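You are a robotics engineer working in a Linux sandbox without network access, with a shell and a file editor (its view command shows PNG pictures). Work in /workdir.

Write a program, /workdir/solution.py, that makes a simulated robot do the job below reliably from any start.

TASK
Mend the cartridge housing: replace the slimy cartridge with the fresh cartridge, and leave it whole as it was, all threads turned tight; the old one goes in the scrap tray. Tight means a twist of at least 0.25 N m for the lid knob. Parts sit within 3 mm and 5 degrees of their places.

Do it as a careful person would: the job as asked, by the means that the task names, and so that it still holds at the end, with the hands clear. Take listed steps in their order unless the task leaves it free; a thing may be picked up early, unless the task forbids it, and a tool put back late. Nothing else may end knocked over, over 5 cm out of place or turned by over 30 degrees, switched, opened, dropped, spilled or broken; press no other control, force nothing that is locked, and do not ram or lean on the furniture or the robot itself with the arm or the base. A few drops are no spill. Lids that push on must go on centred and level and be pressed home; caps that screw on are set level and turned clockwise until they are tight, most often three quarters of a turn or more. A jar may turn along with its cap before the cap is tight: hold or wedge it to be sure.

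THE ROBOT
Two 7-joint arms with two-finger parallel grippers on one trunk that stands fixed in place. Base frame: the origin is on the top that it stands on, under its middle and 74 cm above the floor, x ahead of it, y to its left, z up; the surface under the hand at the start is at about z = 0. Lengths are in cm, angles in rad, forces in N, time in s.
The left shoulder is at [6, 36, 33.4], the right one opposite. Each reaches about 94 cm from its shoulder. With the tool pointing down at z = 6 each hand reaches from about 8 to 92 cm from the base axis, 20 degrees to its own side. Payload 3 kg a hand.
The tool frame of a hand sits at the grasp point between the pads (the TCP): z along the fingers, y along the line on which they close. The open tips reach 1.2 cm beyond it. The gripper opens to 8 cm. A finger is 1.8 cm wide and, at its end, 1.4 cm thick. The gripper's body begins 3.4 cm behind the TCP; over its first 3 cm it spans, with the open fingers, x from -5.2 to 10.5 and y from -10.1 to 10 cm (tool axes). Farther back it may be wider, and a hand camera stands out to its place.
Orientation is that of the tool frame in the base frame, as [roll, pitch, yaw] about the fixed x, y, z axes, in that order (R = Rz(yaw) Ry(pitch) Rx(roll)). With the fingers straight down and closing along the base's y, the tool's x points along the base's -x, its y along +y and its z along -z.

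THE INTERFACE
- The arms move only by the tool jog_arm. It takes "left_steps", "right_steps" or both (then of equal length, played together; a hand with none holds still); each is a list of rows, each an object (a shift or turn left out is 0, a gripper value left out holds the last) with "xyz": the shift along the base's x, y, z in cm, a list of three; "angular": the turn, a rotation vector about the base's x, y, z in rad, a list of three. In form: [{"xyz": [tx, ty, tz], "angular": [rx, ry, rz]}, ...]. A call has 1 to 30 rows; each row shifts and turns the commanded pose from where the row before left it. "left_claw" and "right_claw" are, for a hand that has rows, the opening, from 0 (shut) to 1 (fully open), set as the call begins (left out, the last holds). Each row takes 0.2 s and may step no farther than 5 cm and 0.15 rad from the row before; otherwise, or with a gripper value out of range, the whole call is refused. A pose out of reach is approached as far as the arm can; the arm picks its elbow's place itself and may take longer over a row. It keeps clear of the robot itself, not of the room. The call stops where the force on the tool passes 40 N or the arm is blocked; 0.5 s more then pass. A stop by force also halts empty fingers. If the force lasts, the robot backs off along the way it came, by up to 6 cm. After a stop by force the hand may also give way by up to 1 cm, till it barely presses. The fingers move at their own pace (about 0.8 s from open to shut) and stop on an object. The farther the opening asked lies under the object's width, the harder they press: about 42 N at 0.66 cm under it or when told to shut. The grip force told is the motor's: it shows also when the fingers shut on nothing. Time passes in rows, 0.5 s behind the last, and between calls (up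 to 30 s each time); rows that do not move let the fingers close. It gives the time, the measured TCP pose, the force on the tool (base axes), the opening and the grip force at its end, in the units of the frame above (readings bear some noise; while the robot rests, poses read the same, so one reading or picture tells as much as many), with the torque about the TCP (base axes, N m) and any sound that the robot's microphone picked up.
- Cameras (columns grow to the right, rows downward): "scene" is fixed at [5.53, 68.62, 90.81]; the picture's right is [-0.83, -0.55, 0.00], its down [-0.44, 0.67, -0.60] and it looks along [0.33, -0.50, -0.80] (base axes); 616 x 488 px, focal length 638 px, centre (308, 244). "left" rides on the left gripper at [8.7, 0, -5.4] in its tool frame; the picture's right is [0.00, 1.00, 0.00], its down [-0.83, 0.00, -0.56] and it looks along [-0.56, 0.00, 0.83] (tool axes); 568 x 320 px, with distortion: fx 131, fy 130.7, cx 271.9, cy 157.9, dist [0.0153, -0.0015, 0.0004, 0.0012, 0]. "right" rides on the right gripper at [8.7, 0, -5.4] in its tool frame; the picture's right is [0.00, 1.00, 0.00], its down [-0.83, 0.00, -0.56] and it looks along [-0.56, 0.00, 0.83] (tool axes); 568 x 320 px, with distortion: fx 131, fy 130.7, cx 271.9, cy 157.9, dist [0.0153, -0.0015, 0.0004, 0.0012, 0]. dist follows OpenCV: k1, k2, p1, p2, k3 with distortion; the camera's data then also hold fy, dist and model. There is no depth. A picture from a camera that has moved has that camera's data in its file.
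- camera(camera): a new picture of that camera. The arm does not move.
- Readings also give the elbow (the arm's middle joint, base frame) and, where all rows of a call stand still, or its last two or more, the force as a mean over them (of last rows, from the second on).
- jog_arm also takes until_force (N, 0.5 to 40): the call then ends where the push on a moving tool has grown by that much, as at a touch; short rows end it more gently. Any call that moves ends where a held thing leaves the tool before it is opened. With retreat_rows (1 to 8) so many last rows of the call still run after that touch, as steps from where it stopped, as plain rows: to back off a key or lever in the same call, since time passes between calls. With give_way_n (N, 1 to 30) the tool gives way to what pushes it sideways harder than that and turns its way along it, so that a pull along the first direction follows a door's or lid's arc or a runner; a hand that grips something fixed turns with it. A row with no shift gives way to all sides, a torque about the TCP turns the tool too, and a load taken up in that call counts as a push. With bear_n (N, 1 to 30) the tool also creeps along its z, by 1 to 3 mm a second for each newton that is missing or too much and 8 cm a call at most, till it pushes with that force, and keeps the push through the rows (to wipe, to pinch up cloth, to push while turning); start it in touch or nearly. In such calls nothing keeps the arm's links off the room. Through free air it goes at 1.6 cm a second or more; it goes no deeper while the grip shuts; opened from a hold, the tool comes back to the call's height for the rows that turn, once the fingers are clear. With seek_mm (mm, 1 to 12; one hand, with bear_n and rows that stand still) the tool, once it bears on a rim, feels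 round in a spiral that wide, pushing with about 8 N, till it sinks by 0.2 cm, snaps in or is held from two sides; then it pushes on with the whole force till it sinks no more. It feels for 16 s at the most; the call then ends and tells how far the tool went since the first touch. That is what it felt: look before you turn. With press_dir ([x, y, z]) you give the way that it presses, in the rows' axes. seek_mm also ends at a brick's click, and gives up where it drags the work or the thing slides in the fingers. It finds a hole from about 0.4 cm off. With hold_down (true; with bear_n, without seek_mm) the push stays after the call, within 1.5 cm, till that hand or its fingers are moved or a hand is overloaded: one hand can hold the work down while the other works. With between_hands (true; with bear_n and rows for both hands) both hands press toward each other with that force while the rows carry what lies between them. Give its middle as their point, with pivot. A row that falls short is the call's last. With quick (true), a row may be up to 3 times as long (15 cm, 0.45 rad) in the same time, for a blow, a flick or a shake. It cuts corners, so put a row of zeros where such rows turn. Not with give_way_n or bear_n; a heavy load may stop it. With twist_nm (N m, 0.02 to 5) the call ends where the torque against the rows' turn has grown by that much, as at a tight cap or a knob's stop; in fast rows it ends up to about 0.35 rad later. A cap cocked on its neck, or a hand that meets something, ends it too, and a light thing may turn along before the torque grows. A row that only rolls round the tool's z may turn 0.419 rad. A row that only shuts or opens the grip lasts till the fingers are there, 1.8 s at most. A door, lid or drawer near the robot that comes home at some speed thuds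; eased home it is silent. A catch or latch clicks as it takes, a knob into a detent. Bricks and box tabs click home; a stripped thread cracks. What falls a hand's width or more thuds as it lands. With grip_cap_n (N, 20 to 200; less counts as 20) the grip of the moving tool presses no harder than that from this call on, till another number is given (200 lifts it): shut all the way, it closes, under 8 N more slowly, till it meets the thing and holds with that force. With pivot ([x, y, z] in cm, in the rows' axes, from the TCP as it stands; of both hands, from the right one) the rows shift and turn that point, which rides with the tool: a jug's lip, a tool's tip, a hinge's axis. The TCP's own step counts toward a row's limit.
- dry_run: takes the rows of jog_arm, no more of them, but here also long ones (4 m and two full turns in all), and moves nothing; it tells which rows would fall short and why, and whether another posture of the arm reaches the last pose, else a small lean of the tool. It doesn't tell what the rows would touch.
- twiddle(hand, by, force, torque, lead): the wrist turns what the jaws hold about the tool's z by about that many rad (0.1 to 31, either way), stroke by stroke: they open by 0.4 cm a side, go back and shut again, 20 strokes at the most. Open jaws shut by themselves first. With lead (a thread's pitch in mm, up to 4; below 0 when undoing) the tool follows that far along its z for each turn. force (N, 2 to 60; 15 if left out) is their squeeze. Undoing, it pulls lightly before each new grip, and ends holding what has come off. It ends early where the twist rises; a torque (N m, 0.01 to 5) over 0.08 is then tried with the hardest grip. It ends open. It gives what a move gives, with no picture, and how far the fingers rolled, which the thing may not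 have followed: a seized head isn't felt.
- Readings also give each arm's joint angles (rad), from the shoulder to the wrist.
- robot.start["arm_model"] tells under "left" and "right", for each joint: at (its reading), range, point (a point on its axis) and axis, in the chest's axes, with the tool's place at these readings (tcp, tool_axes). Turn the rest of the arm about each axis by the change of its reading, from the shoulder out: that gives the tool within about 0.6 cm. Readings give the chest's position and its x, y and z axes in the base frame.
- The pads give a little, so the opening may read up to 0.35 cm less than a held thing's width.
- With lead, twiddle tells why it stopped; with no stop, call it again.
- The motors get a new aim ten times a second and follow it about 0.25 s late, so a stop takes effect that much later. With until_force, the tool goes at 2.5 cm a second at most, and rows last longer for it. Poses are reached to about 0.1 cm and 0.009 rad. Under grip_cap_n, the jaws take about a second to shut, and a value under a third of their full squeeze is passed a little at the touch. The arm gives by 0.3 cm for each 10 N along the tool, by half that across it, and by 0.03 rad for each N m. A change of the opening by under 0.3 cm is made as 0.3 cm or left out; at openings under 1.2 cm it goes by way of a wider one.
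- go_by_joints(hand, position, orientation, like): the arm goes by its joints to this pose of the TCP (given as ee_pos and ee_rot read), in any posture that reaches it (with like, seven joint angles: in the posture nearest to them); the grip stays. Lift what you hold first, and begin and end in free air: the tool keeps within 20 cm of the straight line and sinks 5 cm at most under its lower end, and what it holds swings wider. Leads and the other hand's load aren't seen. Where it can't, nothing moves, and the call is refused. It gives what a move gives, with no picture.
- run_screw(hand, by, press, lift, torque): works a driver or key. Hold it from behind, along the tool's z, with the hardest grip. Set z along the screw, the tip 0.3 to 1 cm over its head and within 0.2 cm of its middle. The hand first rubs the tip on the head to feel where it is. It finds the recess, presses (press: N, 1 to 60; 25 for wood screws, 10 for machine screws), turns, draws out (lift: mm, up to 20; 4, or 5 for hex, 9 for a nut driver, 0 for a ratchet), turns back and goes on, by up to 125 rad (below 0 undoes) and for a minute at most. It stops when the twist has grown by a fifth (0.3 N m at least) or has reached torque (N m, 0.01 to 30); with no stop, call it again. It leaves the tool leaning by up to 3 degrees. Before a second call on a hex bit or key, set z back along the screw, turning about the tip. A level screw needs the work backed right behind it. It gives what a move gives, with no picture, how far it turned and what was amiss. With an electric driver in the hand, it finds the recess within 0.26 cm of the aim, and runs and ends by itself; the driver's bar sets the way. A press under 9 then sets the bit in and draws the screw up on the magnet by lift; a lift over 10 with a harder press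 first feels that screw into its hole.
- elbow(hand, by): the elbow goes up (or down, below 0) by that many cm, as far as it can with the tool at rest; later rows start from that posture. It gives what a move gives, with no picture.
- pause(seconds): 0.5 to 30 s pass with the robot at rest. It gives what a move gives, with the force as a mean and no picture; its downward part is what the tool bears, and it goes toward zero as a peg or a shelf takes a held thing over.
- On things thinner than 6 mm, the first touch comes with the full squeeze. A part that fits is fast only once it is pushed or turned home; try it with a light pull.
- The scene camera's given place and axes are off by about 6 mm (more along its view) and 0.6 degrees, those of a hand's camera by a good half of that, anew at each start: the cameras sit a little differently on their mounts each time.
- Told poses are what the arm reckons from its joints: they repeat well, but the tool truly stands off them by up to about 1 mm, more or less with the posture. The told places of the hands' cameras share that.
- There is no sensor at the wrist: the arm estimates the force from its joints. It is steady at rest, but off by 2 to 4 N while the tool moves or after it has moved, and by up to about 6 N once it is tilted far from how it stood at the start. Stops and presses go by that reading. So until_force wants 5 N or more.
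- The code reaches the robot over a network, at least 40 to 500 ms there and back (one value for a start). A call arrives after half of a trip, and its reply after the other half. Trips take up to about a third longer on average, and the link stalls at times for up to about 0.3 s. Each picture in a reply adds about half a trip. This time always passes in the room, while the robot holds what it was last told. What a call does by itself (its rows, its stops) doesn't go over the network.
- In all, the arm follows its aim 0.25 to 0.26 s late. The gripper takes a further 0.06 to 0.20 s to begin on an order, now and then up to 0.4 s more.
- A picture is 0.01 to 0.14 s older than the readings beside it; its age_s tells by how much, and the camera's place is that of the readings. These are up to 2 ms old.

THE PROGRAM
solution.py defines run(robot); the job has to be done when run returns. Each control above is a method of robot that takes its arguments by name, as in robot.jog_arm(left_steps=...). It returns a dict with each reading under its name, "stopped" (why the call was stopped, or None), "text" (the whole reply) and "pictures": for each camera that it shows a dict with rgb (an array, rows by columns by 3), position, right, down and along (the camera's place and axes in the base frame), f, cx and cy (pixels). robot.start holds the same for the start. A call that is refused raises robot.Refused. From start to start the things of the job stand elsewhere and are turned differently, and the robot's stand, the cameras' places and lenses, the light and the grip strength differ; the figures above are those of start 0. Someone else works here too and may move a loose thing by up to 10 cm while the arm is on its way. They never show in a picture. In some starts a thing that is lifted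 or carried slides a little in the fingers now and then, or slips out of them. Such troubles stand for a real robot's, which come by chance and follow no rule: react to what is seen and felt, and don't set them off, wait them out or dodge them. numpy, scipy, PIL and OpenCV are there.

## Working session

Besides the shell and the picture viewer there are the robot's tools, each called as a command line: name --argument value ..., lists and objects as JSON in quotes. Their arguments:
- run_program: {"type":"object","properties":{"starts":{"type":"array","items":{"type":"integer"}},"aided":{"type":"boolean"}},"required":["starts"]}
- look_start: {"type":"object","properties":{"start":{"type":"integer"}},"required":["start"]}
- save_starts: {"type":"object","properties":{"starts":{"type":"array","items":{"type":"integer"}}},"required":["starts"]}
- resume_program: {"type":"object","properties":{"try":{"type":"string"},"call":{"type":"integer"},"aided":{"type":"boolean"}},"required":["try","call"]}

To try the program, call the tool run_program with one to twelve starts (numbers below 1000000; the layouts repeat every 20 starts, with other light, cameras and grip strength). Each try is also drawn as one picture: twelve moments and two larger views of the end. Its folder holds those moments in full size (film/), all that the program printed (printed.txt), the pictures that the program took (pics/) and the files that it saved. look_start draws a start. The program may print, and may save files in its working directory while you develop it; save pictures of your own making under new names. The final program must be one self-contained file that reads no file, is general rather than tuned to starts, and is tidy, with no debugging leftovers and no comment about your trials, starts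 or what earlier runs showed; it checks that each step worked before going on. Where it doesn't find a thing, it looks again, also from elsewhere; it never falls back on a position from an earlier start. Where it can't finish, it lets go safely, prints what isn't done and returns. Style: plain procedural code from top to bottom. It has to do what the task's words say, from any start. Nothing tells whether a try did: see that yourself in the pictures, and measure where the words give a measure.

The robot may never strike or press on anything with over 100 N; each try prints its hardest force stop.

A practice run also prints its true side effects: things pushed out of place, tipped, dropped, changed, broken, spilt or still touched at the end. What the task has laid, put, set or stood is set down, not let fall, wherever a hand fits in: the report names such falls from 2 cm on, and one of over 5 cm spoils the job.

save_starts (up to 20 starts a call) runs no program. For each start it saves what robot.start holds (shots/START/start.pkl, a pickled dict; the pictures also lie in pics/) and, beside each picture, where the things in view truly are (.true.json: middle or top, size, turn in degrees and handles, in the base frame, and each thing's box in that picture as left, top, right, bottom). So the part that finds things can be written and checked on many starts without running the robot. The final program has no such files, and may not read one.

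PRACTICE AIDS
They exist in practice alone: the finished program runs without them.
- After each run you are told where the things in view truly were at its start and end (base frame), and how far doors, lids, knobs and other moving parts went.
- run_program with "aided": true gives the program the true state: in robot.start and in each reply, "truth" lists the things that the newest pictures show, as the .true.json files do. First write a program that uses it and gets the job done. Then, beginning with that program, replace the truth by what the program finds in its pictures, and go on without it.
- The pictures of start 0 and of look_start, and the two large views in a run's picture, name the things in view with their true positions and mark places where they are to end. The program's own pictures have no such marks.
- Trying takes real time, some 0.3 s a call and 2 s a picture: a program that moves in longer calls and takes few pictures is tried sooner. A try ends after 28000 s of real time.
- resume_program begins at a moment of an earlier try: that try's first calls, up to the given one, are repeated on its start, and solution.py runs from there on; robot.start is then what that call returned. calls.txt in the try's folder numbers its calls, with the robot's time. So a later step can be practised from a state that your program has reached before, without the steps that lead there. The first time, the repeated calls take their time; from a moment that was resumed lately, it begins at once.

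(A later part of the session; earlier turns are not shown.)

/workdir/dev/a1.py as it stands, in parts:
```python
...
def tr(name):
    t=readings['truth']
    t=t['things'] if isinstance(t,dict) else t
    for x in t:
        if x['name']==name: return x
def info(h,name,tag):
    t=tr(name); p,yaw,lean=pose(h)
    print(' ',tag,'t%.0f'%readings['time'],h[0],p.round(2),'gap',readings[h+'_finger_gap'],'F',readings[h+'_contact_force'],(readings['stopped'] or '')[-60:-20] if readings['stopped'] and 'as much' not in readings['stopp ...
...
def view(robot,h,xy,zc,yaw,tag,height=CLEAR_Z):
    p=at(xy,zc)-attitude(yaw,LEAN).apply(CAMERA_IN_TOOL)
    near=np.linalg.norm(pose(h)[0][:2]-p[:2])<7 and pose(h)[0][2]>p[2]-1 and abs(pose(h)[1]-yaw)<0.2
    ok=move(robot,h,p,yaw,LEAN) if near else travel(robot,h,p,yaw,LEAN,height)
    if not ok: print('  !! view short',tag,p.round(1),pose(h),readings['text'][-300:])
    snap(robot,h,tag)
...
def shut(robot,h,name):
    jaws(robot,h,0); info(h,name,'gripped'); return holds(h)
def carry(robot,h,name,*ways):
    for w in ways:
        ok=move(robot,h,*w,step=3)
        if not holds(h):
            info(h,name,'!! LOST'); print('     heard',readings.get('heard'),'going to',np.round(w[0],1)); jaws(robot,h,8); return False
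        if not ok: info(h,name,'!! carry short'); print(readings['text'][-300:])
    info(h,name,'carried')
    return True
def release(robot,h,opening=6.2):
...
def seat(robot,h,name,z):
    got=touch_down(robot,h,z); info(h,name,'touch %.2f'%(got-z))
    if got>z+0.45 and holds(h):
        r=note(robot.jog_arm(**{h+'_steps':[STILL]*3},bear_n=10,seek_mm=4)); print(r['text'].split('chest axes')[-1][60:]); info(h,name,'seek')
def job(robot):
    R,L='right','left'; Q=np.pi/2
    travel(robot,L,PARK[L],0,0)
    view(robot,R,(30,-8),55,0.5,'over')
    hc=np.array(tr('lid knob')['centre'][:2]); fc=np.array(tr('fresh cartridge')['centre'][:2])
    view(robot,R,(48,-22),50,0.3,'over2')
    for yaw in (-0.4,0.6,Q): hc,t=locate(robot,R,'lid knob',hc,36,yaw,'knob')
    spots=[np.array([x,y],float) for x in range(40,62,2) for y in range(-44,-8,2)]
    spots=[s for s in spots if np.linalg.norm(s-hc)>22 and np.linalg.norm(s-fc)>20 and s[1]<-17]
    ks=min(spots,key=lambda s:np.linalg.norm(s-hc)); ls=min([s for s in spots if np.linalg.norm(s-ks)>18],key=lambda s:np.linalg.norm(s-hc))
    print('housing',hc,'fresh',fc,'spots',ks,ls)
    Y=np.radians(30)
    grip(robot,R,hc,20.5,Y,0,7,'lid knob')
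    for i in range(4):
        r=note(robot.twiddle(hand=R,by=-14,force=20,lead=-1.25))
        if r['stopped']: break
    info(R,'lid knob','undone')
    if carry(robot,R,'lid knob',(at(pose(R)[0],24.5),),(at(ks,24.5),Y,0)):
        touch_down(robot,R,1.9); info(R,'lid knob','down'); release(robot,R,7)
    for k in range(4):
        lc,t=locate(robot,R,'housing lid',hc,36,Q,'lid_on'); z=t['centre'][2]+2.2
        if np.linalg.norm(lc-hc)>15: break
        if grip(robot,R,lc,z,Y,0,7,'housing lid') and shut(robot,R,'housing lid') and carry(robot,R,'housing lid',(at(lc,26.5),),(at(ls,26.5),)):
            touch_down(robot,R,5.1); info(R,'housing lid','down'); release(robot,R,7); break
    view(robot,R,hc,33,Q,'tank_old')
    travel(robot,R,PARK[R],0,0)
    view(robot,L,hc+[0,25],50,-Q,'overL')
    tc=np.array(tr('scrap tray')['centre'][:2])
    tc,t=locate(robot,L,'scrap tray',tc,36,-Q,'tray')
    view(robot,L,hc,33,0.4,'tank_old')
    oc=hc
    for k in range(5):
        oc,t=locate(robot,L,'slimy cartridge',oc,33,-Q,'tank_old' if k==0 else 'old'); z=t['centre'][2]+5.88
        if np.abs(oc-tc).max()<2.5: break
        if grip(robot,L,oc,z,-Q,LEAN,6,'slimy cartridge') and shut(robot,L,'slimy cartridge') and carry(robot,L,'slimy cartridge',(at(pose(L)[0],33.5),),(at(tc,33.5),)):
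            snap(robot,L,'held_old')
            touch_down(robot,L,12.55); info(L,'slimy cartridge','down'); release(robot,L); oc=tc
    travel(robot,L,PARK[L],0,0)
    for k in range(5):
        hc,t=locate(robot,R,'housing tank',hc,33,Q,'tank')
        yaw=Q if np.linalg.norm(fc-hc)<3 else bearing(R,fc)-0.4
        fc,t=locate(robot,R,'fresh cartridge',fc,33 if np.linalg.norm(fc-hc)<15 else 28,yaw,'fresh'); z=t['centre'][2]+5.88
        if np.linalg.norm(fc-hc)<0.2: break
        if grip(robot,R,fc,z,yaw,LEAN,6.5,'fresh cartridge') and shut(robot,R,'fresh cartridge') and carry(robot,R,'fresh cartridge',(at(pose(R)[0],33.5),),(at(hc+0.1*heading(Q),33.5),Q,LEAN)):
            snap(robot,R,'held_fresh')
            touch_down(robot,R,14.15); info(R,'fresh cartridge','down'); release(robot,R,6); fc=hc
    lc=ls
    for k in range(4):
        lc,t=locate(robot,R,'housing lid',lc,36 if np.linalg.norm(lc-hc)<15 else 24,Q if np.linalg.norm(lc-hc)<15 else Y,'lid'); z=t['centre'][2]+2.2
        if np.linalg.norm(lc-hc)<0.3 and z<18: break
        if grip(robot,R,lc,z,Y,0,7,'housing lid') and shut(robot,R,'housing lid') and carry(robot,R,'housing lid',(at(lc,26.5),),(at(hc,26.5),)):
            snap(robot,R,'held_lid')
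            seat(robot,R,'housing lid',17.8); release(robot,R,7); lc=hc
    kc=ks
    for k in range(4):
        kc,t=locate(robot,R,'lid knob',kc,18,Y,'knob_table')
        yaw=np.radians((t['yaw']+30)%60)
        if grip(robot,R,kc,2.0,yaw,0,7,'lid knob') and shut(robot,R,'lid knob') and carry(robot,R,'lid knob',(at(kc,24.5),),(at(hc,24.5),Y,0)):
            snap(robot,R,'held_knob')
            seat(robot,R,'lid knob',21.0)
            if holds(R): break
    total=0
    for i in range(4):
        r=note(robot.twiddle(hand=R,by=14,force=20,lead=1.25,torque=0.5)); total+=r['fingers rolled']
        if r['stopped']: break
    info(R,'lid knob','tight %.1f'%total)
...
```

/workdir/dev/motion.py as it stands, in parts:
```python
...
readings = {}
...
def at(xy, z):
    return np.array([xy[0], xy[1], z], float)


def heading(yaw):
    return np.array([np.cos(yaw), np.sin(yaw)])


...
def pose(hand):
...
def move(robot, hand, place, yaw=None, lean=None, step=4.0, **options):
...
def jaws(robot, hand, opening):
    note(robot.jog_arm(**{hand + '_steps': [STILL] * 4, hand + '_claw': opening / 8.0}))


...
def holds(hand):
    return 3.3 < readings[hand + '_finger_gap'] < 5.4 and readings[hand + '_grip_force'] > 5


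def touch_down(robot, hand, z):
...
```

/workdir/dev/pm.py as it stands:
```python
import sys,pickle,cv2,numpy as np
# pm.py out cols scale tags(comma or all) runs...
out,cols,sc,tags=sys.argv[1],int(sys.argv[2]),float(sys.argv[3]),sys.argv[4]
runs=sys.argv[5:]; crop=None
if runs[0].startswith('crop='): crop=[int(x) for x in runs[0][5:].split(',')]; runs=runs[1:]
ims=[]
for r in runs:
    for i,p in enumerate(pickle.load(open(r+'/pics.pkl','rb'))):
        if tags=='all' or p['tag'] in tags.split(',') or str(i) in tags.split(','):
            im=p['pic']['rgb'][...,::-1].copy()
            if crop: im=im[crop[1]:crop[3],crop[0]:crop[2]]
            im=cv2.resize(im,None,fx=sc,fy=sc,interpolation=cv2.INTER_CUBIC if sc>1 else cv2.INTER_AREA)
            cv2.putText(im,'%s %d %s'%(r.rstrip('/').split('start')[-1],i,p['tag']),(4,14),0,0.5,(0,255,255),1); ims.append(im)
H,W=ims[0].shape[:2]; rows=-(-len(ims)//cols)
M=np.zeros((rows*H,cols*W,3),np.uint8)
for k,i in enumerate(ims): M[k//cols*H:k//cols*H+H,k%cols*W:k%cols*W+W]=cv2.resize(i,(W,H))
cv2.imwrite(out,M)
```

View /workdir/pics/m.png

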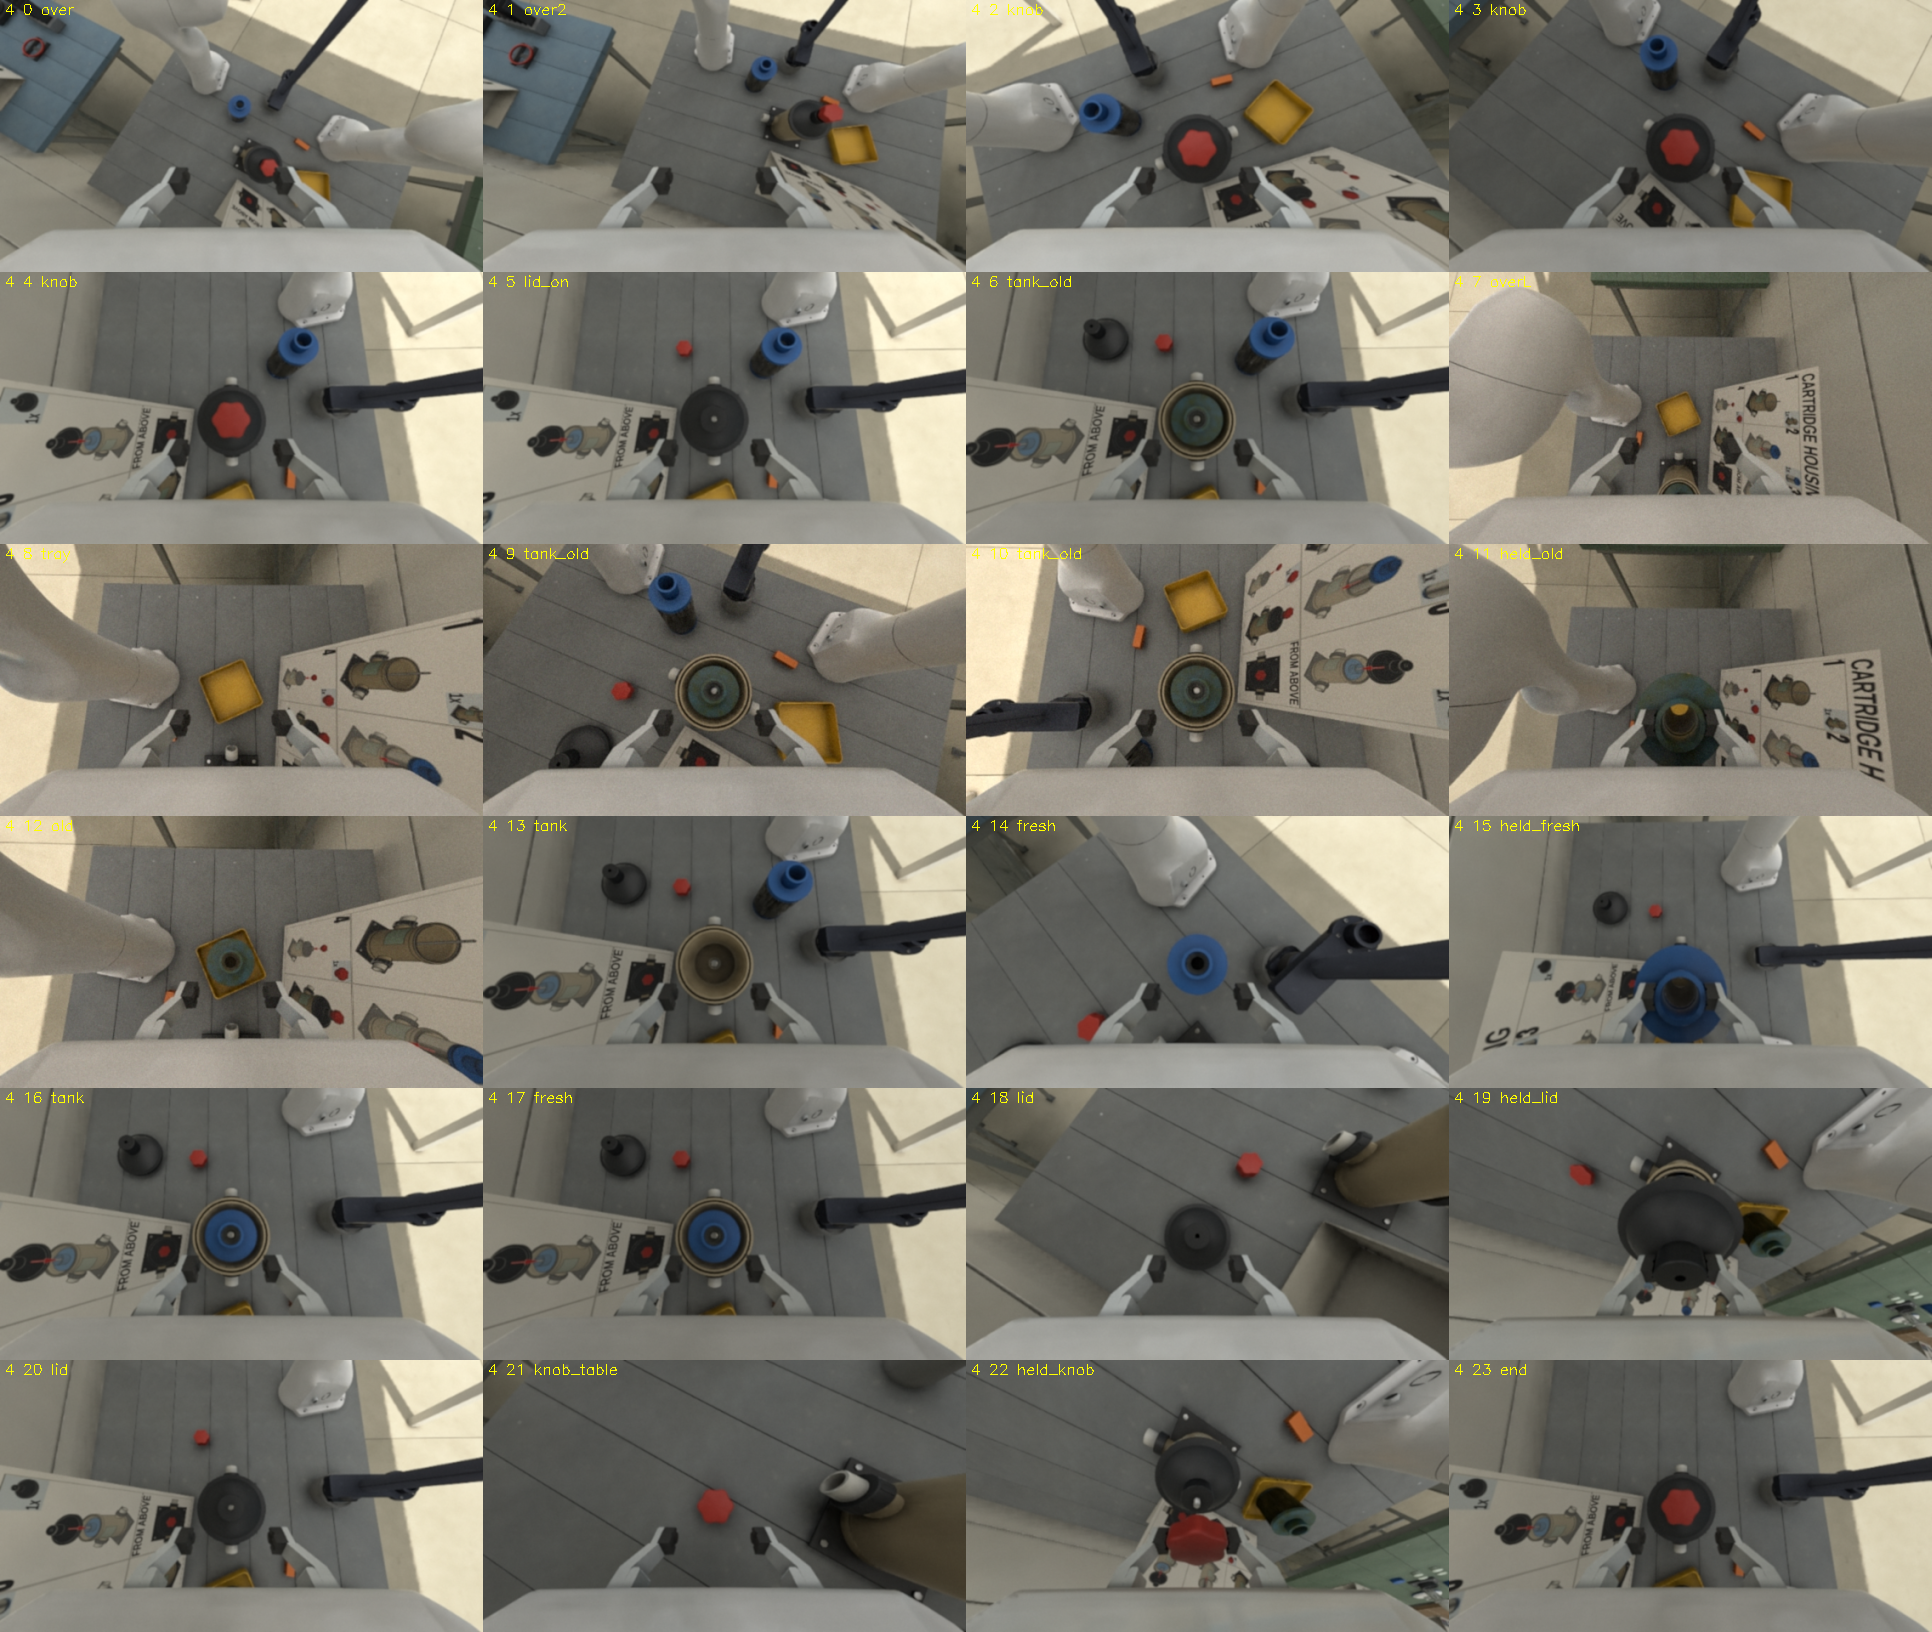

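```bash
cd /workdir; python3 - <<'EOF'
s=open('dev/a1.py').read()
s=s.replace("(t['yaw']+30)%60","t['yaw']%60")
s=s.replace("view(robot,R,(30,-8),55,0.5,'over')","view(robot,R,(46,-12),55,0.0,'over')")
s=s.replace("    view(robot,R,(48,-22),50,0.3,'over2')\n","")
s=s.replace("    Y=np.radians(30)\n","    Y=np.radians(30); rng=np.random.default_rng(int(abs(fc[0]*1000+fc[1]*10))); e1=heading(rng.uniform(0,6.28))*rng.choice([0.12,0.2,0.3]); e2=heading(rng.uniform(0,6.28))*rng.choice([0.12,0.2,0.3]); print('errs',e1.round(2),e2.round(2))\n")
s=s.replace("(at(lc,26.5),),(at(hc,26.5),))","(at(lc,26.5),),(at(hc+e1,26.5),))").replace("(at(hc,24.5),Y,0))","(at(hc+e2,24.5),Y,0))")
s=s.replace("    total=0\n","    total=0\n    move(robot,R,at(hc,pose(R)[0][2]))\n")
s=s.replace("""    jaws(robot,h,0); info(h,name,'gripped'); return holds(h)""","""    jaws(robot,h,0)
    if not holds(h): info(h,name,'!! not gripped')
    readings['rel']=np.array(tr(name)['centre'])-pose(h)[0]
    return holds(h)""")
s=s.replace("    info(h,name,'carried')\n","    if np.abs(np.array(tr(name)['centre'])-pose(h)[0]-readings.get('rel',0)).max()>0.25 or tr(name)['tilt']>2: info(h,name,'!! slid from %s'%np.round(readings.get('rel',0),1))\n")
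s=s.replace("    info(R,'lid knob','undone')\n","    info(R,'lid knob','undone'); readings['rel']=np.array(tr('lid knob')['centre'])-pose(R)[0]\n")
s=s.replace("touch_down(robot,R,1.9); info(R,'lid knob','down');","touch_down(robot,R,1.9);").replace("touch_down(robot,R,5.1); info(R,'housing lid','down');","touch_down(robot,R,5.1);").replace("info(L,'slimy cartridge','down'); ","")
s=s.replace("print(r['text'].split('chest axes')[-1][60:]);","print('    ',r['stopped'],r['text'].split('\\n')[-1][:200]);")
open('dev/a1.py','w').write(s)
EOF
cat dev/motion.py dev/a1.py > solution.py
```

```text
(no output)
```

run_program --starts '[0,1,2,3,5,6,7,9,10,14]' --aided true

```text
start 0: the program ran to its end; ended at 553 s after 162 calls; force stops 0; side effects: none; picture: runs/017_start0/film.png
truly, at the start (base frame, cm): fresh cartridge middle [24.7, -15.4, 6.3], turned 170.0 degrees; housing lid middle [35.0, 10.0, 15.6], turned -90.0 degrees; lid knob middle [35.0, 10.0, 19.9], turned -90.0 degrees; scrap top [37.7, 37.7, 0.4], turned -98.0 degrees; leaflet middle [60.5, 34.2, 13.3], turned -85.0 degrees; scrap tray middle [37.7, 37.7, 1.5], turned -98.0 degrees; housing tank middle [35.0, 10.0, 9.9], turned -90.0 degrees
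truly, at the end (base frame, cm): housing lid middle [34.9, 9.9, 15.6], turned -92.0 degrees; lid knob middle [35.0, 9.9, 19.9], turned 55.0 degrees; slimy cartridge middle [37.7, 37.8, 6.7], turned -90.0 degrees; scrap top [37.7, 37.7, 0.4], turned -98.0 degrees
housing [35. 10.] fresh [ 24.7 -15.4] spots [ 46. -18.] [ 40. -36.]
errs [-0.3  -0.05] [-0.04 -0.2 ]
  undone t153 r [35.    9.94 21.53] gap 4.38 F [-0.5, 0.9, 0.6] it has come off its thre ('lid knob', [0.0, 0.1, -0.5], 'tilt', 1)
  moved fresh cartridge [ 24.7 -15.4] [ 15.3 -13. ]
  !! LOST t301 r [ 15.36 -12.98  23.16] gap 1.54 F [-1.5, -0.3, 2.0] ng left the tool; the commanded pose is  ('fresh cartridge', [-0.9, -0.1, -16.9], 'tilt', 0)
     heard None going to [ 15.3 -13.   33.5]
  down t335 r [35.   10.07 14.2 ] gap 4.18 F [-0.2, 0.4, 1.7]  ('fresh cartridge', [0.0, 0.0, -5.9], 'tilt', 0)
  touch -0.05 t371 r [34.87 10.04 17.75] gap 4.37 F [1.8, 1.0, -1.6]  ('housing lid', [0.0, 0.1, -2.1], 'tilt', 0)
  touch -0.03 t407 r [34.98  9.98 20.97] gap 4.36 F [2.3, 7.1, 1.3]  ('lid knob', [0.0, 0.0, -0.6], 'tilt', 0)
  tight 25.2 t527 r [35.09  9.91 20.6 ] gap 6.7 F [0.7, 1.1, 1.1] the twist at the wrist rose to  ('lid knob', [-0.1, -0.0, -0.7], 'tilt', 0)
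  check the twist at the wrist rose to the torque asked for 0.017

start 1: the program ran to its end; ended at 553 s after 146 calls; force stops 0; side effects: none; picture: runs/017_start1/film.png
truly, at the start (base frame, cm): fresh cartridge middle [42.3, -32.7, 6.3], turned -35.0 degrees; housing lid middle [35.0, 0.0, 15.6], turned -90.0 degrees; lid knob middle [35.0, 0.0, 19.9], turned -90.0 degrees; scrap top [30.9, 29.1, 0.4], turned -72.0 degrees; leaflet middle [59.2, 17.7, 13.3], turned -84.0 degrees; scrap tray middle [30.9, 29.1, 1.5], turned -72.0 degrees
truly, at the end (base frame, cm): housing lid middle [34.8, 0.0, 15.6], turned -89.0 degrees; lid knob middle [34.9, 0.0, 19.9], turned -61.0 degrees; slimy cartridge middle [30.8, 29.2, 6.7], turned -90.0 degrees; scrap top [30.9, 29.1, 0.4], turned -72.0 degrees
housing [35.  0.] fresh [ 42.3 -32.7] spots [ 56. -18.] [ 60. -44.]
errs [0.12 0.02] [-0.3  -0.04]
  undone t150 r [3.497e+01 3.000e-02 2.145e+01] gap 4.38 F [-2.0, 0.1, 0.0] it has come off its thre ('lid knob', [0.0, -0.0, -0.6], 'tilt', 0)
  down t308 r [34.99  0.25 14.2 ] gap 4.08 F [-0.3, 0.7, 0.6]  ('fresh cartridge', [0.0, -0.2, -5.9], 'tilt', 0)
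  touch 1.58 t346 r [35.06  0.   19.38] gap 4.38 F [-3.9, -0.2, -0.5]  ('housing lid', [0.0, 0.0, -2.1], 'tilt', 0)
     stopped in row 3 (right hand): it sank and bears again, or is held from two sides; the commanded pose is now the measured one stopped in row 3 (right hand): it sank and bears again, or is held from two sides; the commanded pose is now the measured one
  seek t358 r [35.    0.1  17.67] gap 4.38 F [-2.7, -6.6, 1.6] d from two sides; the commanded pose is  ('housing lid', [0.0, 0.0, -2.1], 'tilt', 0)
  touch 0.05 t395 r [34.92 -0.12 21.05] gap 4.38 F [3.5, 5.6, -4.0]  ('lid knob', [0.1, 0.0, -0.7], 'tilt', 0)
  tight 27.4 t527 r [34.97  0.09 20.26] gap 6.69 F [-0.8, -0.1, -0.1] the twist at the wrist rose to  ('lid knob', [-0.1, -0.1, -0.4], 'tilt', 0)
  check the twist at the wrist rose to the torque asked for 0.017

start 2: the program ran to its end; ended at 548 s after 148 calls; force stops 0; side effects: none; picture: runs/017_start2/film.png
truly, at the start (base frame, cm): fresh cartridge middle [29.5, -30.2, 6.3], turned -85.0 degrees; housing lid middle [35.0, 0.0, 15.6], turned -90.0 degrees; lid knob middle [35.0, 0.0, 19.9], turned -90.0 degrees; scrap top [34.3, 28.6, 0.4], turned -71.0 degrees; leaflet middle [67.6, 23.0, 13.3], turned -84.0 degrees; housing tank middle [35.0, 0.0, 9.9], turned -90.0 degrees
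truly, at the end (base frame, cm): housing lid middle [35.0, -0.2, 15.6], turned -89.0 degrees; lid knob middle [34.9, -0.1, 19.9], turned 56.0 degrees; slimy cartridge middle [34.4, 28.7, 6.7], turned -90.0 degrees; scrap top [34.3, 28.6, 0.4], turned -71.0 degrees
housing [35.  0.] fresh [ 29.5 -30.2] spots [ 48. -18.] [ 50. -36.]
errs [ 0.08 -0.18] [ 0.18 -0.24]
  undone t156 r [35.06  0.08 21.37] gap 4.38 F [-1.6, -0.7, -0.8] it has come off its thre ('lid knob', [-0.1, -0.1, -0.5], 'tilt', 1)
  down t318 r [35.07  0.1  14.23] gap 3.94 F [-0.6, 1.5, -1.2]  ('fresh cartridge', [-0.1, -0.2, -5.9], 'tilt', 1)
  touch 0.08 t357 r [35.05 -0.07 17.88] gap 4.38 F [-0.7, 4.2, -1.7]  ('housing lid', [0.1, -0.0, -2.2], 'tilt', 0)
  touch 0.59 t397 r [35.15 -0.08 21.59] gap 4.36 F [-0.3, 3.8, 1.6]  ('lid knob', [-0.0, -0.0, -0.6], 'tilt', 0)
     stopped in row 3 (right hand): it sank and bears again, or is held from two sides; the commanded pose is now the measured one stopped in row 3 (right hand): it sank and bears again, or is held from two sides; the commanded pose is now the measured one
  seek t400 r [ 3.505e+01 -2.000e-02  2.105e+01] gap 4.36 F [0.6, 1.8, 1.6] d from two sides; the commanded pose is  ('lid knob', [-0.0, -0.1, -0.7], 'tilt', 0)
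  tight 25.3 t522 r [34.95 -0.05 20.22] gap 6.69 F [0.1, -1.1, -0.6] the twist at the wrist rose to  ('lid knob', [-0.1, -0.0, -0.3], 'tilt', 0)
  check the twist at the wrist rose to the torque asked for 0.017

start 3: the program ran to its end; ended at 359 s after 108 calls; force stops 0; side effects: none; picture: runs/017_start3/film.png
truly, at the start (base frame, cm): fresh cartridge middle [28.9, -19.4, 6.3], turned -129.0 degrees; housing lid middle [25.0, 5.0, 15.6], turned -90.0 degrees; lid knob middle [25.0, 5.0, 19.9], turned -90.0 degrees; scrap top [24.9, 33.4, 0.4], turned -105.0 degrees; leaflet middle [48.6, 28.9, 13.3], turned -90.0 degrees
truly, at the end (base frame, cm): fresh cartridge middle [23.1, -26.6, 4.6], turned -10.0 degrees; housing lid middle [42.1, -36.0, 2.9], turned -90.0 degrees; lid knob middle [50.1, -18.0, 1.4], turned 90.0 degrees; slimy cartridge middle [24.9, 33.5, 6.7], turned -90.0 degrees; scrap top [24.9, 33.4, 0.4], turned -105.0 degrees; scrap tray middle [24.9, 33.4, 1.5], turned -105.0 degrees; leaflet middle [48.6, 28.9, 13.3], turned -90.0 degrees; spacer comb middle [8.0, 21.0, 1.0], turned -99.0 degrees; housing tank middle [25.0, 5.0, 9.9], turned -90.0 degrees
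, 1)
  !! view short old [24.9 30.4 23.2] (array([24.91, 33.18, 20.79]), np.float64(-1.57232713143467), np.float64(0.7100000645985535)) 6.96
right_grip_force: 0.1
right_joint angles: [-0.154, -0.824, -0.504, 2.388, -0.358, 1.517, -0.492]
right_elbow: [-12.69, -37.11, 60.2]
left joints allow a turn about the tool's z of: [0.0, -0.175]
chest position: [0.01, -0.01, 33.41]
chest axes: [[1.0, 0.0, 0.0], [0.0, 1.0, 0.0], [0.0, 0.0, 1.0]]
  !! view short tank [25.   8.  23.2] (array([25.33,  1.11, 32.35]), np.float64(1.414959437982304), np.float64(0.6460123107568603))  out of reach, approached as far as the arm can: row 17 (row 17: the arm would meet the other arm; short by 3.1 cm and 0.07 rad)
right joints allow a turn about the tool's z of: [0.698, -0.524]
chest position: [0.01, -0.0, 33.41]
chest axes: [[1.0, 0.0001, 0.0], [-0.0001, 1.0, 0.0], [0.0, 0.0, 1.0]]
  moved fresh cartridge [ 28.9 -19.4] [ 24.2 -25.1]
  !! carry short t298 r [24.91  0.74 33.47] gap 4.23 F [0.3, -1.1, -1.3]  ('fresh cartridge', [-0.0, -0.2, -6.0], 'tilt', 0)
ut of reach, approached as far as the arm can: row 12 (row 12: the arm would meet the other arm; short by 2.2 cm and 0.105 rad)
right joints allow a turn about the tool's z of: [0.524, -0.524]
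chest position: [0.01, -0.01, 33.41]
chest axes: [[1.0, 0.0001, 0.0], [-0.0001, 1.0, 0.0], [0.0, 0.0, 1.0]]
  down t354 r [24.93  0.69 33.31] gap 4.23 F [0.3, -0.6, -0.9]  ('fresh cartridge', [-0.0, -0.2, -5.9], 'tilt', 0)
  !! view short tank [25.   8.  23.2] (array([24.97,  2.43, 35.54]), np.float64(1.4112453904886193), np.float64(0.7120050215896568)) ht hand out of reach, approached as far as the arm can: row 2 (row 2: the arm would meet the other arm; short by 3.3 cm and 0.035 rad)
right joints allow a turn about the tool's z of: [0.349, -0.349]
chest position: [0.01, -0.01, 33.41]
chest axes: [[1.0, 0.0, 0.0], [0.0, 1.0, 0.0], [0.0, 0.0, 1.0]]
  !! view short fresh [25.   8.  23.2] (array([24.97,  2.43, 35.56]), np.float64(1.4092508348578914), np.float64(0.7100050248894919)) ht hand out of reach, approached as far as the arm can: row 1 (row 1: the arm would meet the other arm; short by 3.4 cm and 0.035 rad)
right joints allow a turn about the tool's z of: [0.349, -0.349]
chest position: [0.01, -0.01, 33.41]
chest axes: [[1.0, 0.0, 0.0], [0.0, 1.0, 0.0], [0.0, 0.0, 1.0]]
STUCK toppled fresh cartridge {'name': 'fresh cartridge', 'centre': [23.1, -26.6, 4.6], 'size': [9.6, 9.6, 12.5], 'yaw': -10.0, 'tilt': 90, 'foot_top_z': [-1.2, 10.5]}

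start 5: the program ran to its end; ended at 534 s after 145 calls; force stops 0; side effects: none; picture: runs/017_start5/film.png
truly, at the start (base frame, cm): fresh cartridge middle [34.5, -32.9, 6.3], turned -110.0 degrees; housing lid middle [25.0, -10.0, 15.6], turned -90.0 degrees; lid knob middle [25.0, -10.0, 19.9], turned -90.0 degrees; scrap top [25.0, 19.9, 0.4], turned -92.0 degrees; leaflet middle [52.4, 25.3, 13.3], turned -101.0 degrees
truly, at the end (base frame, cm): housing lid middle [25.1, -10.0, 15.6], turned -89.0 degrees; lid knob middle [25.0, -10.0, 19.9], turned -62.0 degrees; slimy cartridge middle [25.0, 20.1, 6.7], turned -90.0 degrees; scrap top [25.0, 19.9, 0.4], turned -92.0 degrees
housing [ 25. -10.] fresh [ 34.5 -32.9] spots [ 48. -18.] [ 54. -38.]
errs [ 0.2  -0.02] [0.03 0.12]
  undone t154 r [25.01 -9.96 21.45] gap 4.4 F [2.0, 0.6, 1.1] it has come off its thre ('lid knob', [-0.0, -0.0, -0.6], 'tilt', 1)
  down t305 r [25.06 -9.86 14.2 ] gap 4.1 F [1.5, -1.4, 1.4]  ('fresh cartridge', [-0.1, -0.1, -5.9], 'tilt', 0)
  touch -0.01 t340 r [25.17 -9.97 17.79] gap 4.38 F [1.4, 0.2, 2.2]  ('housing lid', [-0.1, -0.0, -2.2], 'tilt', 0)
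  touch 0.42 t377 r [25.03 -9.88 21.42] gap 4.35 F [-0.3, -2.9, 0.8]  ('lid knob', [-0.0, -0.0, -0.6], 'tilt', 0)
  tight 27.3 t509 r [25.06 -9.94 20.95] gap 6.67 F [0.8, -1.3, 1.7] the twist at the wrist rose to  ('lid knob', [-0.1, -0.1, -1.1], 'tilt', 0)
  check the twist at the wrist rose to the torque asked for 0.017

start 6: the program ran to its end; ended at 504 s after 145 calls; force stops 0; side effects: none; picture: runs/017_start6/film.png
truly, at the start (base frame, cm): fresh cartridge middle [17.5, -16.7, 6.3], turned -44.0 degrees; housing lid middle [25.0, 5.0, 15.6], turned -90.0 degrees; lid knob middle [25.0, 5.0, 19.9], turned -90.0 degrees; scrap top [34.0, 32.1, 0.4], turned -103.0 degrees; leaflet middle [56.5, 34.3, 13.3], turned -88.0 degrees; scrap tray middle [34.0, 32.1, 1.5], turned -103.0 degrees
truly, at the end (base frame, cm): housing lid middle [25.0, 5.0, 15.6], turned -90.0 degrees; lid knob middle [25.0, 4.9, 19.9], turned 56.0 degrees; slimy cartridge middle [34.1, 32.2, 6.7], turned -87.0 degrees; scrap top [34.0, 32.1, 0.4], turned -103.0 degrees
housing [25.  5.] fresh [ 17.5 -16.7] spots [ 40. -18.] [ 58. -20.]
errs [-0.05  0.3 ] [ 0.14 -0.14]
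  undone t147 r [25.01  4.92 21.53] gap 4.39 F [0.2, -1.1, 0.4] it has come off its thre ('lid knob', [-0.0, 0.1, -0.5], 'tilt', 1)
  down t294 r [25.02  5.08 14.2 ] gap 4.19 F [0.2, -1.2, 1.8]  ('fresh cartridge', [-0.0, 0.0, -5.9], 'tilt', 0)
  !! view short lid [ 60.6 -18.5  14.2] (array([ 57.18, -15.98,  31.21]), np.float64(0.6182638188057146), np.float64(0.7240941851754007)) st position: [0.03, -0.01, 33.39]
chest axes: [[1.0, 0.0002, 0.0001], [-0.0002, 1.0, 0.0], [-0.0001, 0.0, 1.0]]
hardest press of base, trunk or arm so far: 60 N
stops so far: 1
stopped in row 13 (right hand): the arm was blocked (hand on something outside); the commanded pose is now the measured one
  touch 0.24 t330 r [25.03  5.1  18.04] gap 4.38 F [2.5, -5.6, 0.5]  ('housing lid', [-0.0, 0.0, -2.2], 'tilt', 0)
  touch 0.03 t364 r [25.06  4.99 21.03] gap 4.38 F [-2.5, 3.0, -1.8]  ('lid knob', [-0.1, 0.0, -0.6], 'tilt', 0)
  tight 25.6 t479 r [25.05  4.92 20.35] gap 6.7 F [-1.6, -1.2, 0.4] the twist at the wrist rose to  ('lid knob', [-0.1, 0.1, -0.5], 'tilt', 0)
  check the twist at the wrist rose to the torque asked for 0.017

start 7: the program ran to its end; ended at 601 s after 161 calls; force stops 4, the hardest at 46 N; side effects: none; picture: runs/017_start7/film.png
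truly, at the start (base frame, cm): fresh cartridge middle [33.3, -26.4, 6.3], turned -5.0 degrees; housing lid middle [35.0, -5.0, 15.6], turned -90.0 degrees; lid knob middle [35.0, -5.0, 19.9], turned -90.0 degrees; scrap top [30.5, 22.1, 0.4], turned -82.0 degrees; leaflet middle [65.6, 21.1, 13.3], turned -96.0 degrees
truly, at the end (base frame, cm): fresh cartridge middle [35.0, -5.1, 8.3], turned 79.0 degrees; housing lid middle [42.3, -19.8, 2.9], turned -84.0 degrees; lid knob middle [35.0, -5.0, 19.9], turned 79.0 degrees; slimy cartridge middle [30.5, 22.2, 6.7], turned -89.0 degrees; scrap top [30.5, 22.1, 0.4], turned -82.0 degrees
housing [35. -5.] fresh [ 33.3 -26.4] spots [ 54. -18.] [ 52. -36.]
errs [-0.12 -0.01] [ 0.1  -0.07]
  undone t156 r [35.03 -4.98 21.4 ] gap 4.39 F [-2.0, -1.1, -1.1] it has come off its thre ('lid knob', [-0.0, -0.0, -0.5], 'tilt', 1)
  !! LOST t203 r [ 45.8  -24.73  26.45] gap 1.97 F [-2.8, 1.8, -0.5] ng left the tool; the commanded pose is  ('housing lid', [-3.2, 5.9, -23.6], 'tilt', 0)
     heard thud going to [ 52.  -36.   26.5]
  moved housing lid [35. -5.] [ 42.6 -18.8]
  down t343 r [35.06 -4.86 14.2 ] gap 4.17 F [-1.7, 1.0, -0.5]  ('fresh cartridge', [-0.1, -0.1, -5.9], 'tilt', 0)
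  moved housing lid [ 52. -36.] [ 42.6 -18.8]
  !! grip descent stopped t377 r [ 42.62 -18.8   10.09] gap 6.95 F [-1.4, 0.0, -1.1]  after the stop); the commanded pose is  ('housing lid', [-0.0, 0.0, -7.2], 'tilt', 0)
  !! grip descent stopped t392 r [ 42.61 -18.83  10.09] gap 6.95 F [-3.0, 0.5, -1.1]  after the stop); the commanded pose is  ('housing lid', [-0.0, 0.0, -7.2], 'tilt', 0)
  !! grip descent stopped t406 r [ 42.68 -18.88  10.1 ] gap 6.95 F [-1.4, 0.4, -0.6]  after the stop); the commanded pose is  ('housing lid', [-0.1, 0.1, -7.2], 'tilt', 0)
  !! grip descent stopped t421 r [ 42.6  -18.82  10.1 ] gap 6.95 F [-2.1, 2.1, -0.8]  after the stop); the commanded pose is  ('housing lid', [0.0, 0.0, -7.2], 'tilt', 0)
  touch -0.07 t453 r [34.97 -5.03 20.93] gap 4.35 F [-1.8, 2.4, 1.0]  ('lid knob', [0.0, 0.0, -0.5], 'tilt', 0)
  tight 25.1 t573 r [35.04 -4.98 19.79] gap 6.68 F [-2.4, 1.2, 0.0] the twist at the wrist rose to  ('lid knob', [-0.0, -0.0, 0.1], 'tilt', 0)
  check the twist at the wrist rose to the torque asked for 0.017

start 9: the program ran to its end; ended at 524 s after 148 calls; force stops 0; side effects: none; picture: runs/017_start9/film.png
truly, at the start (base frame, cm): fresh cartridge middle [24.5, -37.9, 6.3], turned 1.0 degrees; housing lid middle [25.0, -10.0, 15.6], turned -90.0 degrees; lid knob middle [25.0, -10.0, 19.9], turned -90.0 degrees; scrap top [20.0, 11.5, 0.4], turned -95.0 degrees
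truly, at the end (base frame, cm): housing lid middle [25.1, -10.1, 15.6], turned -89.0 degrees; lid knob middle [25.0, -10.1, 19.9], turned 54.0 degrees; slimy cartridge middle [20.0, 11.6, 6.7], turned -90.0 degrees; scrap top [20.0, 11.5, 0.4], turned -95.0 degrees
housing [ 25. -10.] fresh [ 24.5 -37.9] spots [ 42. -24.] [ 60. -18.]
errs [ 0.26 -0.14] [ 0.13 -0.16]
  undone t153 r [ 25.08 -10.07  21.48] gap 4.38 F [1.0, -0.7, -1.1] it has come off its thre ('lid knob', [-0.1, 0.1, -0.5], 'tilt', 1)
  down t303 r [24.95 -9.83 14.23] gap 4.24 F [-0.2, -1.5, -0.5]  ('fresh cartridge', [-0.1, -0.1, -5.9], 'tilt', 0)
  !! view short lid [ 62.6 -16.5  14.2] (array([ 57.61, -15.2 ,  31.48]), np.float64(0.64924047722929), np.float64(0.7260941110443522))  axes: [[1.0, 0.0003, 0.0001], [-0.0003, 1.0, 0.0001], [-0.0001, -0.0001, 1.0]]
head pan, tilt: [-0.138, 1.169]
hardest press of base, trunk or arm so far: 88 N
stops so far: 1
stopped in row 11 (right hand): the arm was blocked (hand on something outside); the commanded pose is now the measured one
  touch 2.70 t336 r [ 25.25 -10.06  20.5 ] gap 4.38 F [-3.0, 0.9, -0.5]  ('housing lid', [-0.1, -0.0, -2.2], 'tilt', 1)
     stopped in row 3 (right hand): it sank and bears again, or is held from two sides; the commanded pose is now the measured one stopped in row 3 (right hand): it sank and bears again, or is held from two sides; the commanded pose is now the measured one
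  seek t340 r [ 25.13 -10.04  17.8 ] gap 4.38 F [0.4, -0.1, -1.0] d from two sides; the commanded pose is  ('housing lid', [-0.0, 0.0, -2.2], 'tilt', 0)
  touch 0.52 t375 r [ 25.09 -10.04  21.52] gap 4.36 F [-1.6, -1.7, 0.5]  ('lid knob', [0.0, 0.0, -0.7], 'tilt', 0)
     stopped in row 3 (right hand): it sank and bears again, or is held from two sides; the commanded pose is now the measured one stopped in row 3 (right hand): it sank and bears again, or is held from two sides; the commanded pose is now the measured one
  seek t380 r [ 25.   -10.07  21.09] gap 4.36 F [1.6, -4.1, -0.5] d from two sides; the commanded pose is  ('lid knob', [0.0, -0.0, -0.7], 'tilt', 0)
  tight 25.5 t499 r [25.05 -9.99 20.36] gap 6.68 F [1.1, -1.7, 0.2] the twist at the wrist rose to  ('lid knob', [-0.1, -0.1, -0.5], 'tilt', 0)
  check the twist at the wrist rose to the torque asked for 0.017

start 10: the program ran to its end; ended at 392 s after 149 calls; force stops 1, the hardest at 40 N; side effects: none; picture: runs/017_start10/film.png
truly, at the start (base frame, cm): fresh cartridge middle [38.6, -23.7, 6.3], turned 85.0 degrees; housing lid middle [25.0, -5.0, 15.6], turned -90.0 degrees; lid knob middle [25.0, -5.0, 19.9], turned -90.0 degrees; scrap top [24.7, 22.2, 0.4], turned -112.0 degrees; leaflet middle [47.9, 34.0, 13.3], turned -89.0 degrees
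truly, at the end (base frame, cm): housing lid middle [25.1, -5.0, 15.6], turned -92.0 degrees; lid knob middle [40.7, -2.6, 1.9], turned 128.0 degrees; slimy cartridge middle [24.7, 22.3, 6.7], turned -90.0 degrees; scrap top [24.7, 22.2, 0.4], turned -112.0 degrees; housing tank middle [25.0, -5.0, 9.9], turned -90.0 degrees
housing [25. -5.] fresh [ 38.6 -23.7] spots [ 58. -18.] [ 40. -44.]
errs [0.19 0.07] [ 0.03 -0.12]
  undone t150 r [25.   -5.08 21.54] gap 4.39 F [-0.3, 1.3, -0.3] it has come off its thre ('lid knob', [0.0, 0.1, -0.6], 'tilt', 1)
  !! LOST t154 r [35.81 -9.31 24.5 ] gap 1.12 F [-0.6, 0.7, 0.7] ng left the tool; the commanded pose is  ('lid knob', [2.3, 6.8, -22.4], 'tilt', 23)
     heard thud going to [ 58.  -18.   24.5]
  !! LOST t282 r [ 38.7  -23.65  25.89] gap 3.25 F [-3.2, -1.1, -2.2] ng left the tool; the commanded pose is  ('fresh cartridge', [0.1, 1.0, -19.6], 'tilt', 0)
     heard thud going to [ 38.7 -23.7  33.5]
  down t319 r [25.01 -5.   14.22] gap 4.19 F [-0.9, 1.5, 1.3]  ('fresh cartridge', [-0.0, -0.1, -5.9], 'tilt', 0)
  !! LOST t347 r [ 36.22 -33.85  26.54] gap 0.82 F [-0.3, 0.3, 0.4] ng left the tool; the commanded pose is  ('housing lid', [-0.1, -9.4, -22.8], 'tilt', 9)
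     heard thud going to [25.2 -4.9 26.5]
  moved housing lid [ 40.1 -44. ] [ 36.8 -41.8]
  touch -0.10 t377 r [25.16 -5.   17.7 ] gap 4.38 F [0.2, 1.3, -0.1]  ('housing lid', [-0.1, 0.0, -2.1], 'tilt', 0)
  !! view short knob_table [ 60.6 -16.5   8.2] (array([ 57.63, -15.3 ,  31.05]), np.float64(0.6136307994899747), np.float64(0.7100009875016036)) ], [-0.0001, 1.0, 0.0001], [-0.0002, -0.0001, 1.0]]
hardest press of base, trunk or arm so far: 119 N
stops so far: 1, the hardest at 40 N
stopped in row 11 (right hand): the force on the tool passed its limit at 40 N (the readings are from after the stop); the commanded pose is now the measured one
STUCK toppled lid knob {'name': 'lid knob', 'centre': [40.7, -2.6, 1.9], 'size': [5.1, 4.4, 2.8], 'yaw': 128.0, 'tilt': 45, 'foot_top_z': [-1.2, 5.0]}

start 14: the program ran to its end; ended at 501 s after 146 calls; force stops 0; side effects: none; picture: runs/017_start14/film.png
truly, at the start (base frame, cm): fresh cartridge middle [19.3, -27.0, 6.3], turned -59.0 degrees; housing lid middle [30.0, -5.0, 15.6], turned -90.0 degrees; lid knob middle [30.0, -5.0, 19.9], turned -90.0 degrees; scrap top [26.7, 19.6, 0.4], turned -110.0 degrees; leaflet middle [60.3, 19.3, 13.3], turned -83.0 degrees
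truly, at the end (base frame, cm): housing lid middle [29.9, -4.9, 15.6], turned -89.0 degrees; lid knob middle [29.9, -4.9, 19.9], turned 60.0 degrees; slimy cartridge middle [26.7, 19.6, 6.7], turned -90.0 degrees; scrap top [26.7, 19.6, 0.4], turned -110.0 degrees
housing [30. -5.] fresh [ 19.3 -27. ] spots [ 44. -22.] [ 40. -40.]
errs [0.13 0.15] [-0.12  0.03]
  undone t145 r [29.95 -5.03 21.45] gap 4.39 F [-0.7, 1.1, 0.2] it has come off its thre ('lid knob', [0.1, 0.0, -0.6], 'tilt', 1)
  down t290 r [30.06 -4.89 14.18] gap 4.19 F [0.0, -0.3, 0.9]  ('fresh cartridge', [0.0, -0.1, -5.9], 'tilt', 0)
  touch 2.61 t324 r [30.09 -4.91 20.41] gap 4.38 F [-3.6, -4.3, 3.2]  ('housing lid', [0.0, 0.0, -2.2], 'tilt', 1)
     stopped in row 3 (right hand): it sank and bears again, or is held from two sides; the commanded pose is now the measured one stopped in row 3 (right hand): it sank and bears again, or is held from two sides; the commanded pose is now the measured one
  seek t327 r [29.94 -5.04 17.78] gap 4.38 F [-0.8, -1.4, 1.2] d from two sides; the commanded pose is  ('housing lid', [0.1, 0.0, -2.2], 'tilt', 0)
  touch -0.02 t361 r [30.11 -4.95 20.98] gap 4.37 F [1.6, 1.1, -1.2]  ('lid knob', [-0.1, -0.0, -0.6], 'tilt', 0)
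  tight 25.5 t477 r [29.86 -4.85 20.37] gap 6.68 F [0.0, 0.4, -0.5] the twist at the wrist rose to  ('lid knob', [0.0, -0.1, -0.5], 'tilt', 0)
  check the twist at the wrist rose to the torque asked for 0.017
```

```bash
cd /workdir; python3 dev/pm.py pics/m.png 3 1.1 over runs/017_start* runs/016_start12; cat runs/017_start3/printed.txt | cut -c1-250 | head -20
```

```text
housing [25.  5.] fresh [ 28.9 -19.4] spots [ 50. -18.] [ 42. -36.]
errs [0.07 0.09] [-0.02 -0.3 ]
  undone t149 r [24.92  4.99 21.42] gap 4.38 F [-0.1, -0.4, -1.1] it has come off its thre ('lid knob', [0.1, 0.0, -0.5], 'tilt', 1)
  !! view short old [24.9 30.4 23.2] (array([24.91, 33.18, 20.79]), np.float64(-1.57232713143467), np.float64(0.7100000645985535)) 6.96
right_grip_force: 0.1
right_joint angles: [-0.154, -0.824, -0.504, 2.388, -0.358, 1.517, -0.492]
right_elbow: [-12.69, -37.11, 60.2]
left joints allow a turn about the tool's z of: [0.0, -0.175]
chest position: [0.01, -0.01, 33.41]
chest axes: [[1.0, 0.0, 0.0], [0.0, 1.0, 0.0], [0.0, 0.0, 1.0]]
  !! view short tank [25.   8.  23.2] (array([25.33,  1.11, 32.35]), np.float64(1.414959437982304), np.float64(0.6460123107568603))  out of reach, approached as far as the arm can: row 17 (row 17: the arm would meet the other arm; short by 3.1 cm and
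right joints allow a turn about the tool's z of: [0.698, -0.524]
chest position: [0.01, -0.0, 33.41]
chest axes: [[1.0, 0.0001, 0.0], [-0.0001, 1.0, 0.0], [0.0, 0.0, 1.0]]
  moved fresh cartridge [ 28.9 -19.4] [ 24.2 -25.1]
  !! carry short t298 r [24.91  0.74 33.47] gap 4.23 F [0.3, -1.1, -1.3]  ('fresh cartridge', [-0.0, -0.2, -6.0], 'tilt', 0)
ut of reach, approached as far as the arm can: row 12 (row 12: the arm would meet the other arm; short by 2.2 cm and 0.105 rad)
right joints allow a turn about the tool's z of: [0.524, -0.524]
chest position: [0.01, -0.01, 33.41]
chest axes: [[1.0, 0.0001, 0.0], [-0.0001, 1.0, 0.0], [0.0, 0.0, 1.0]]
```

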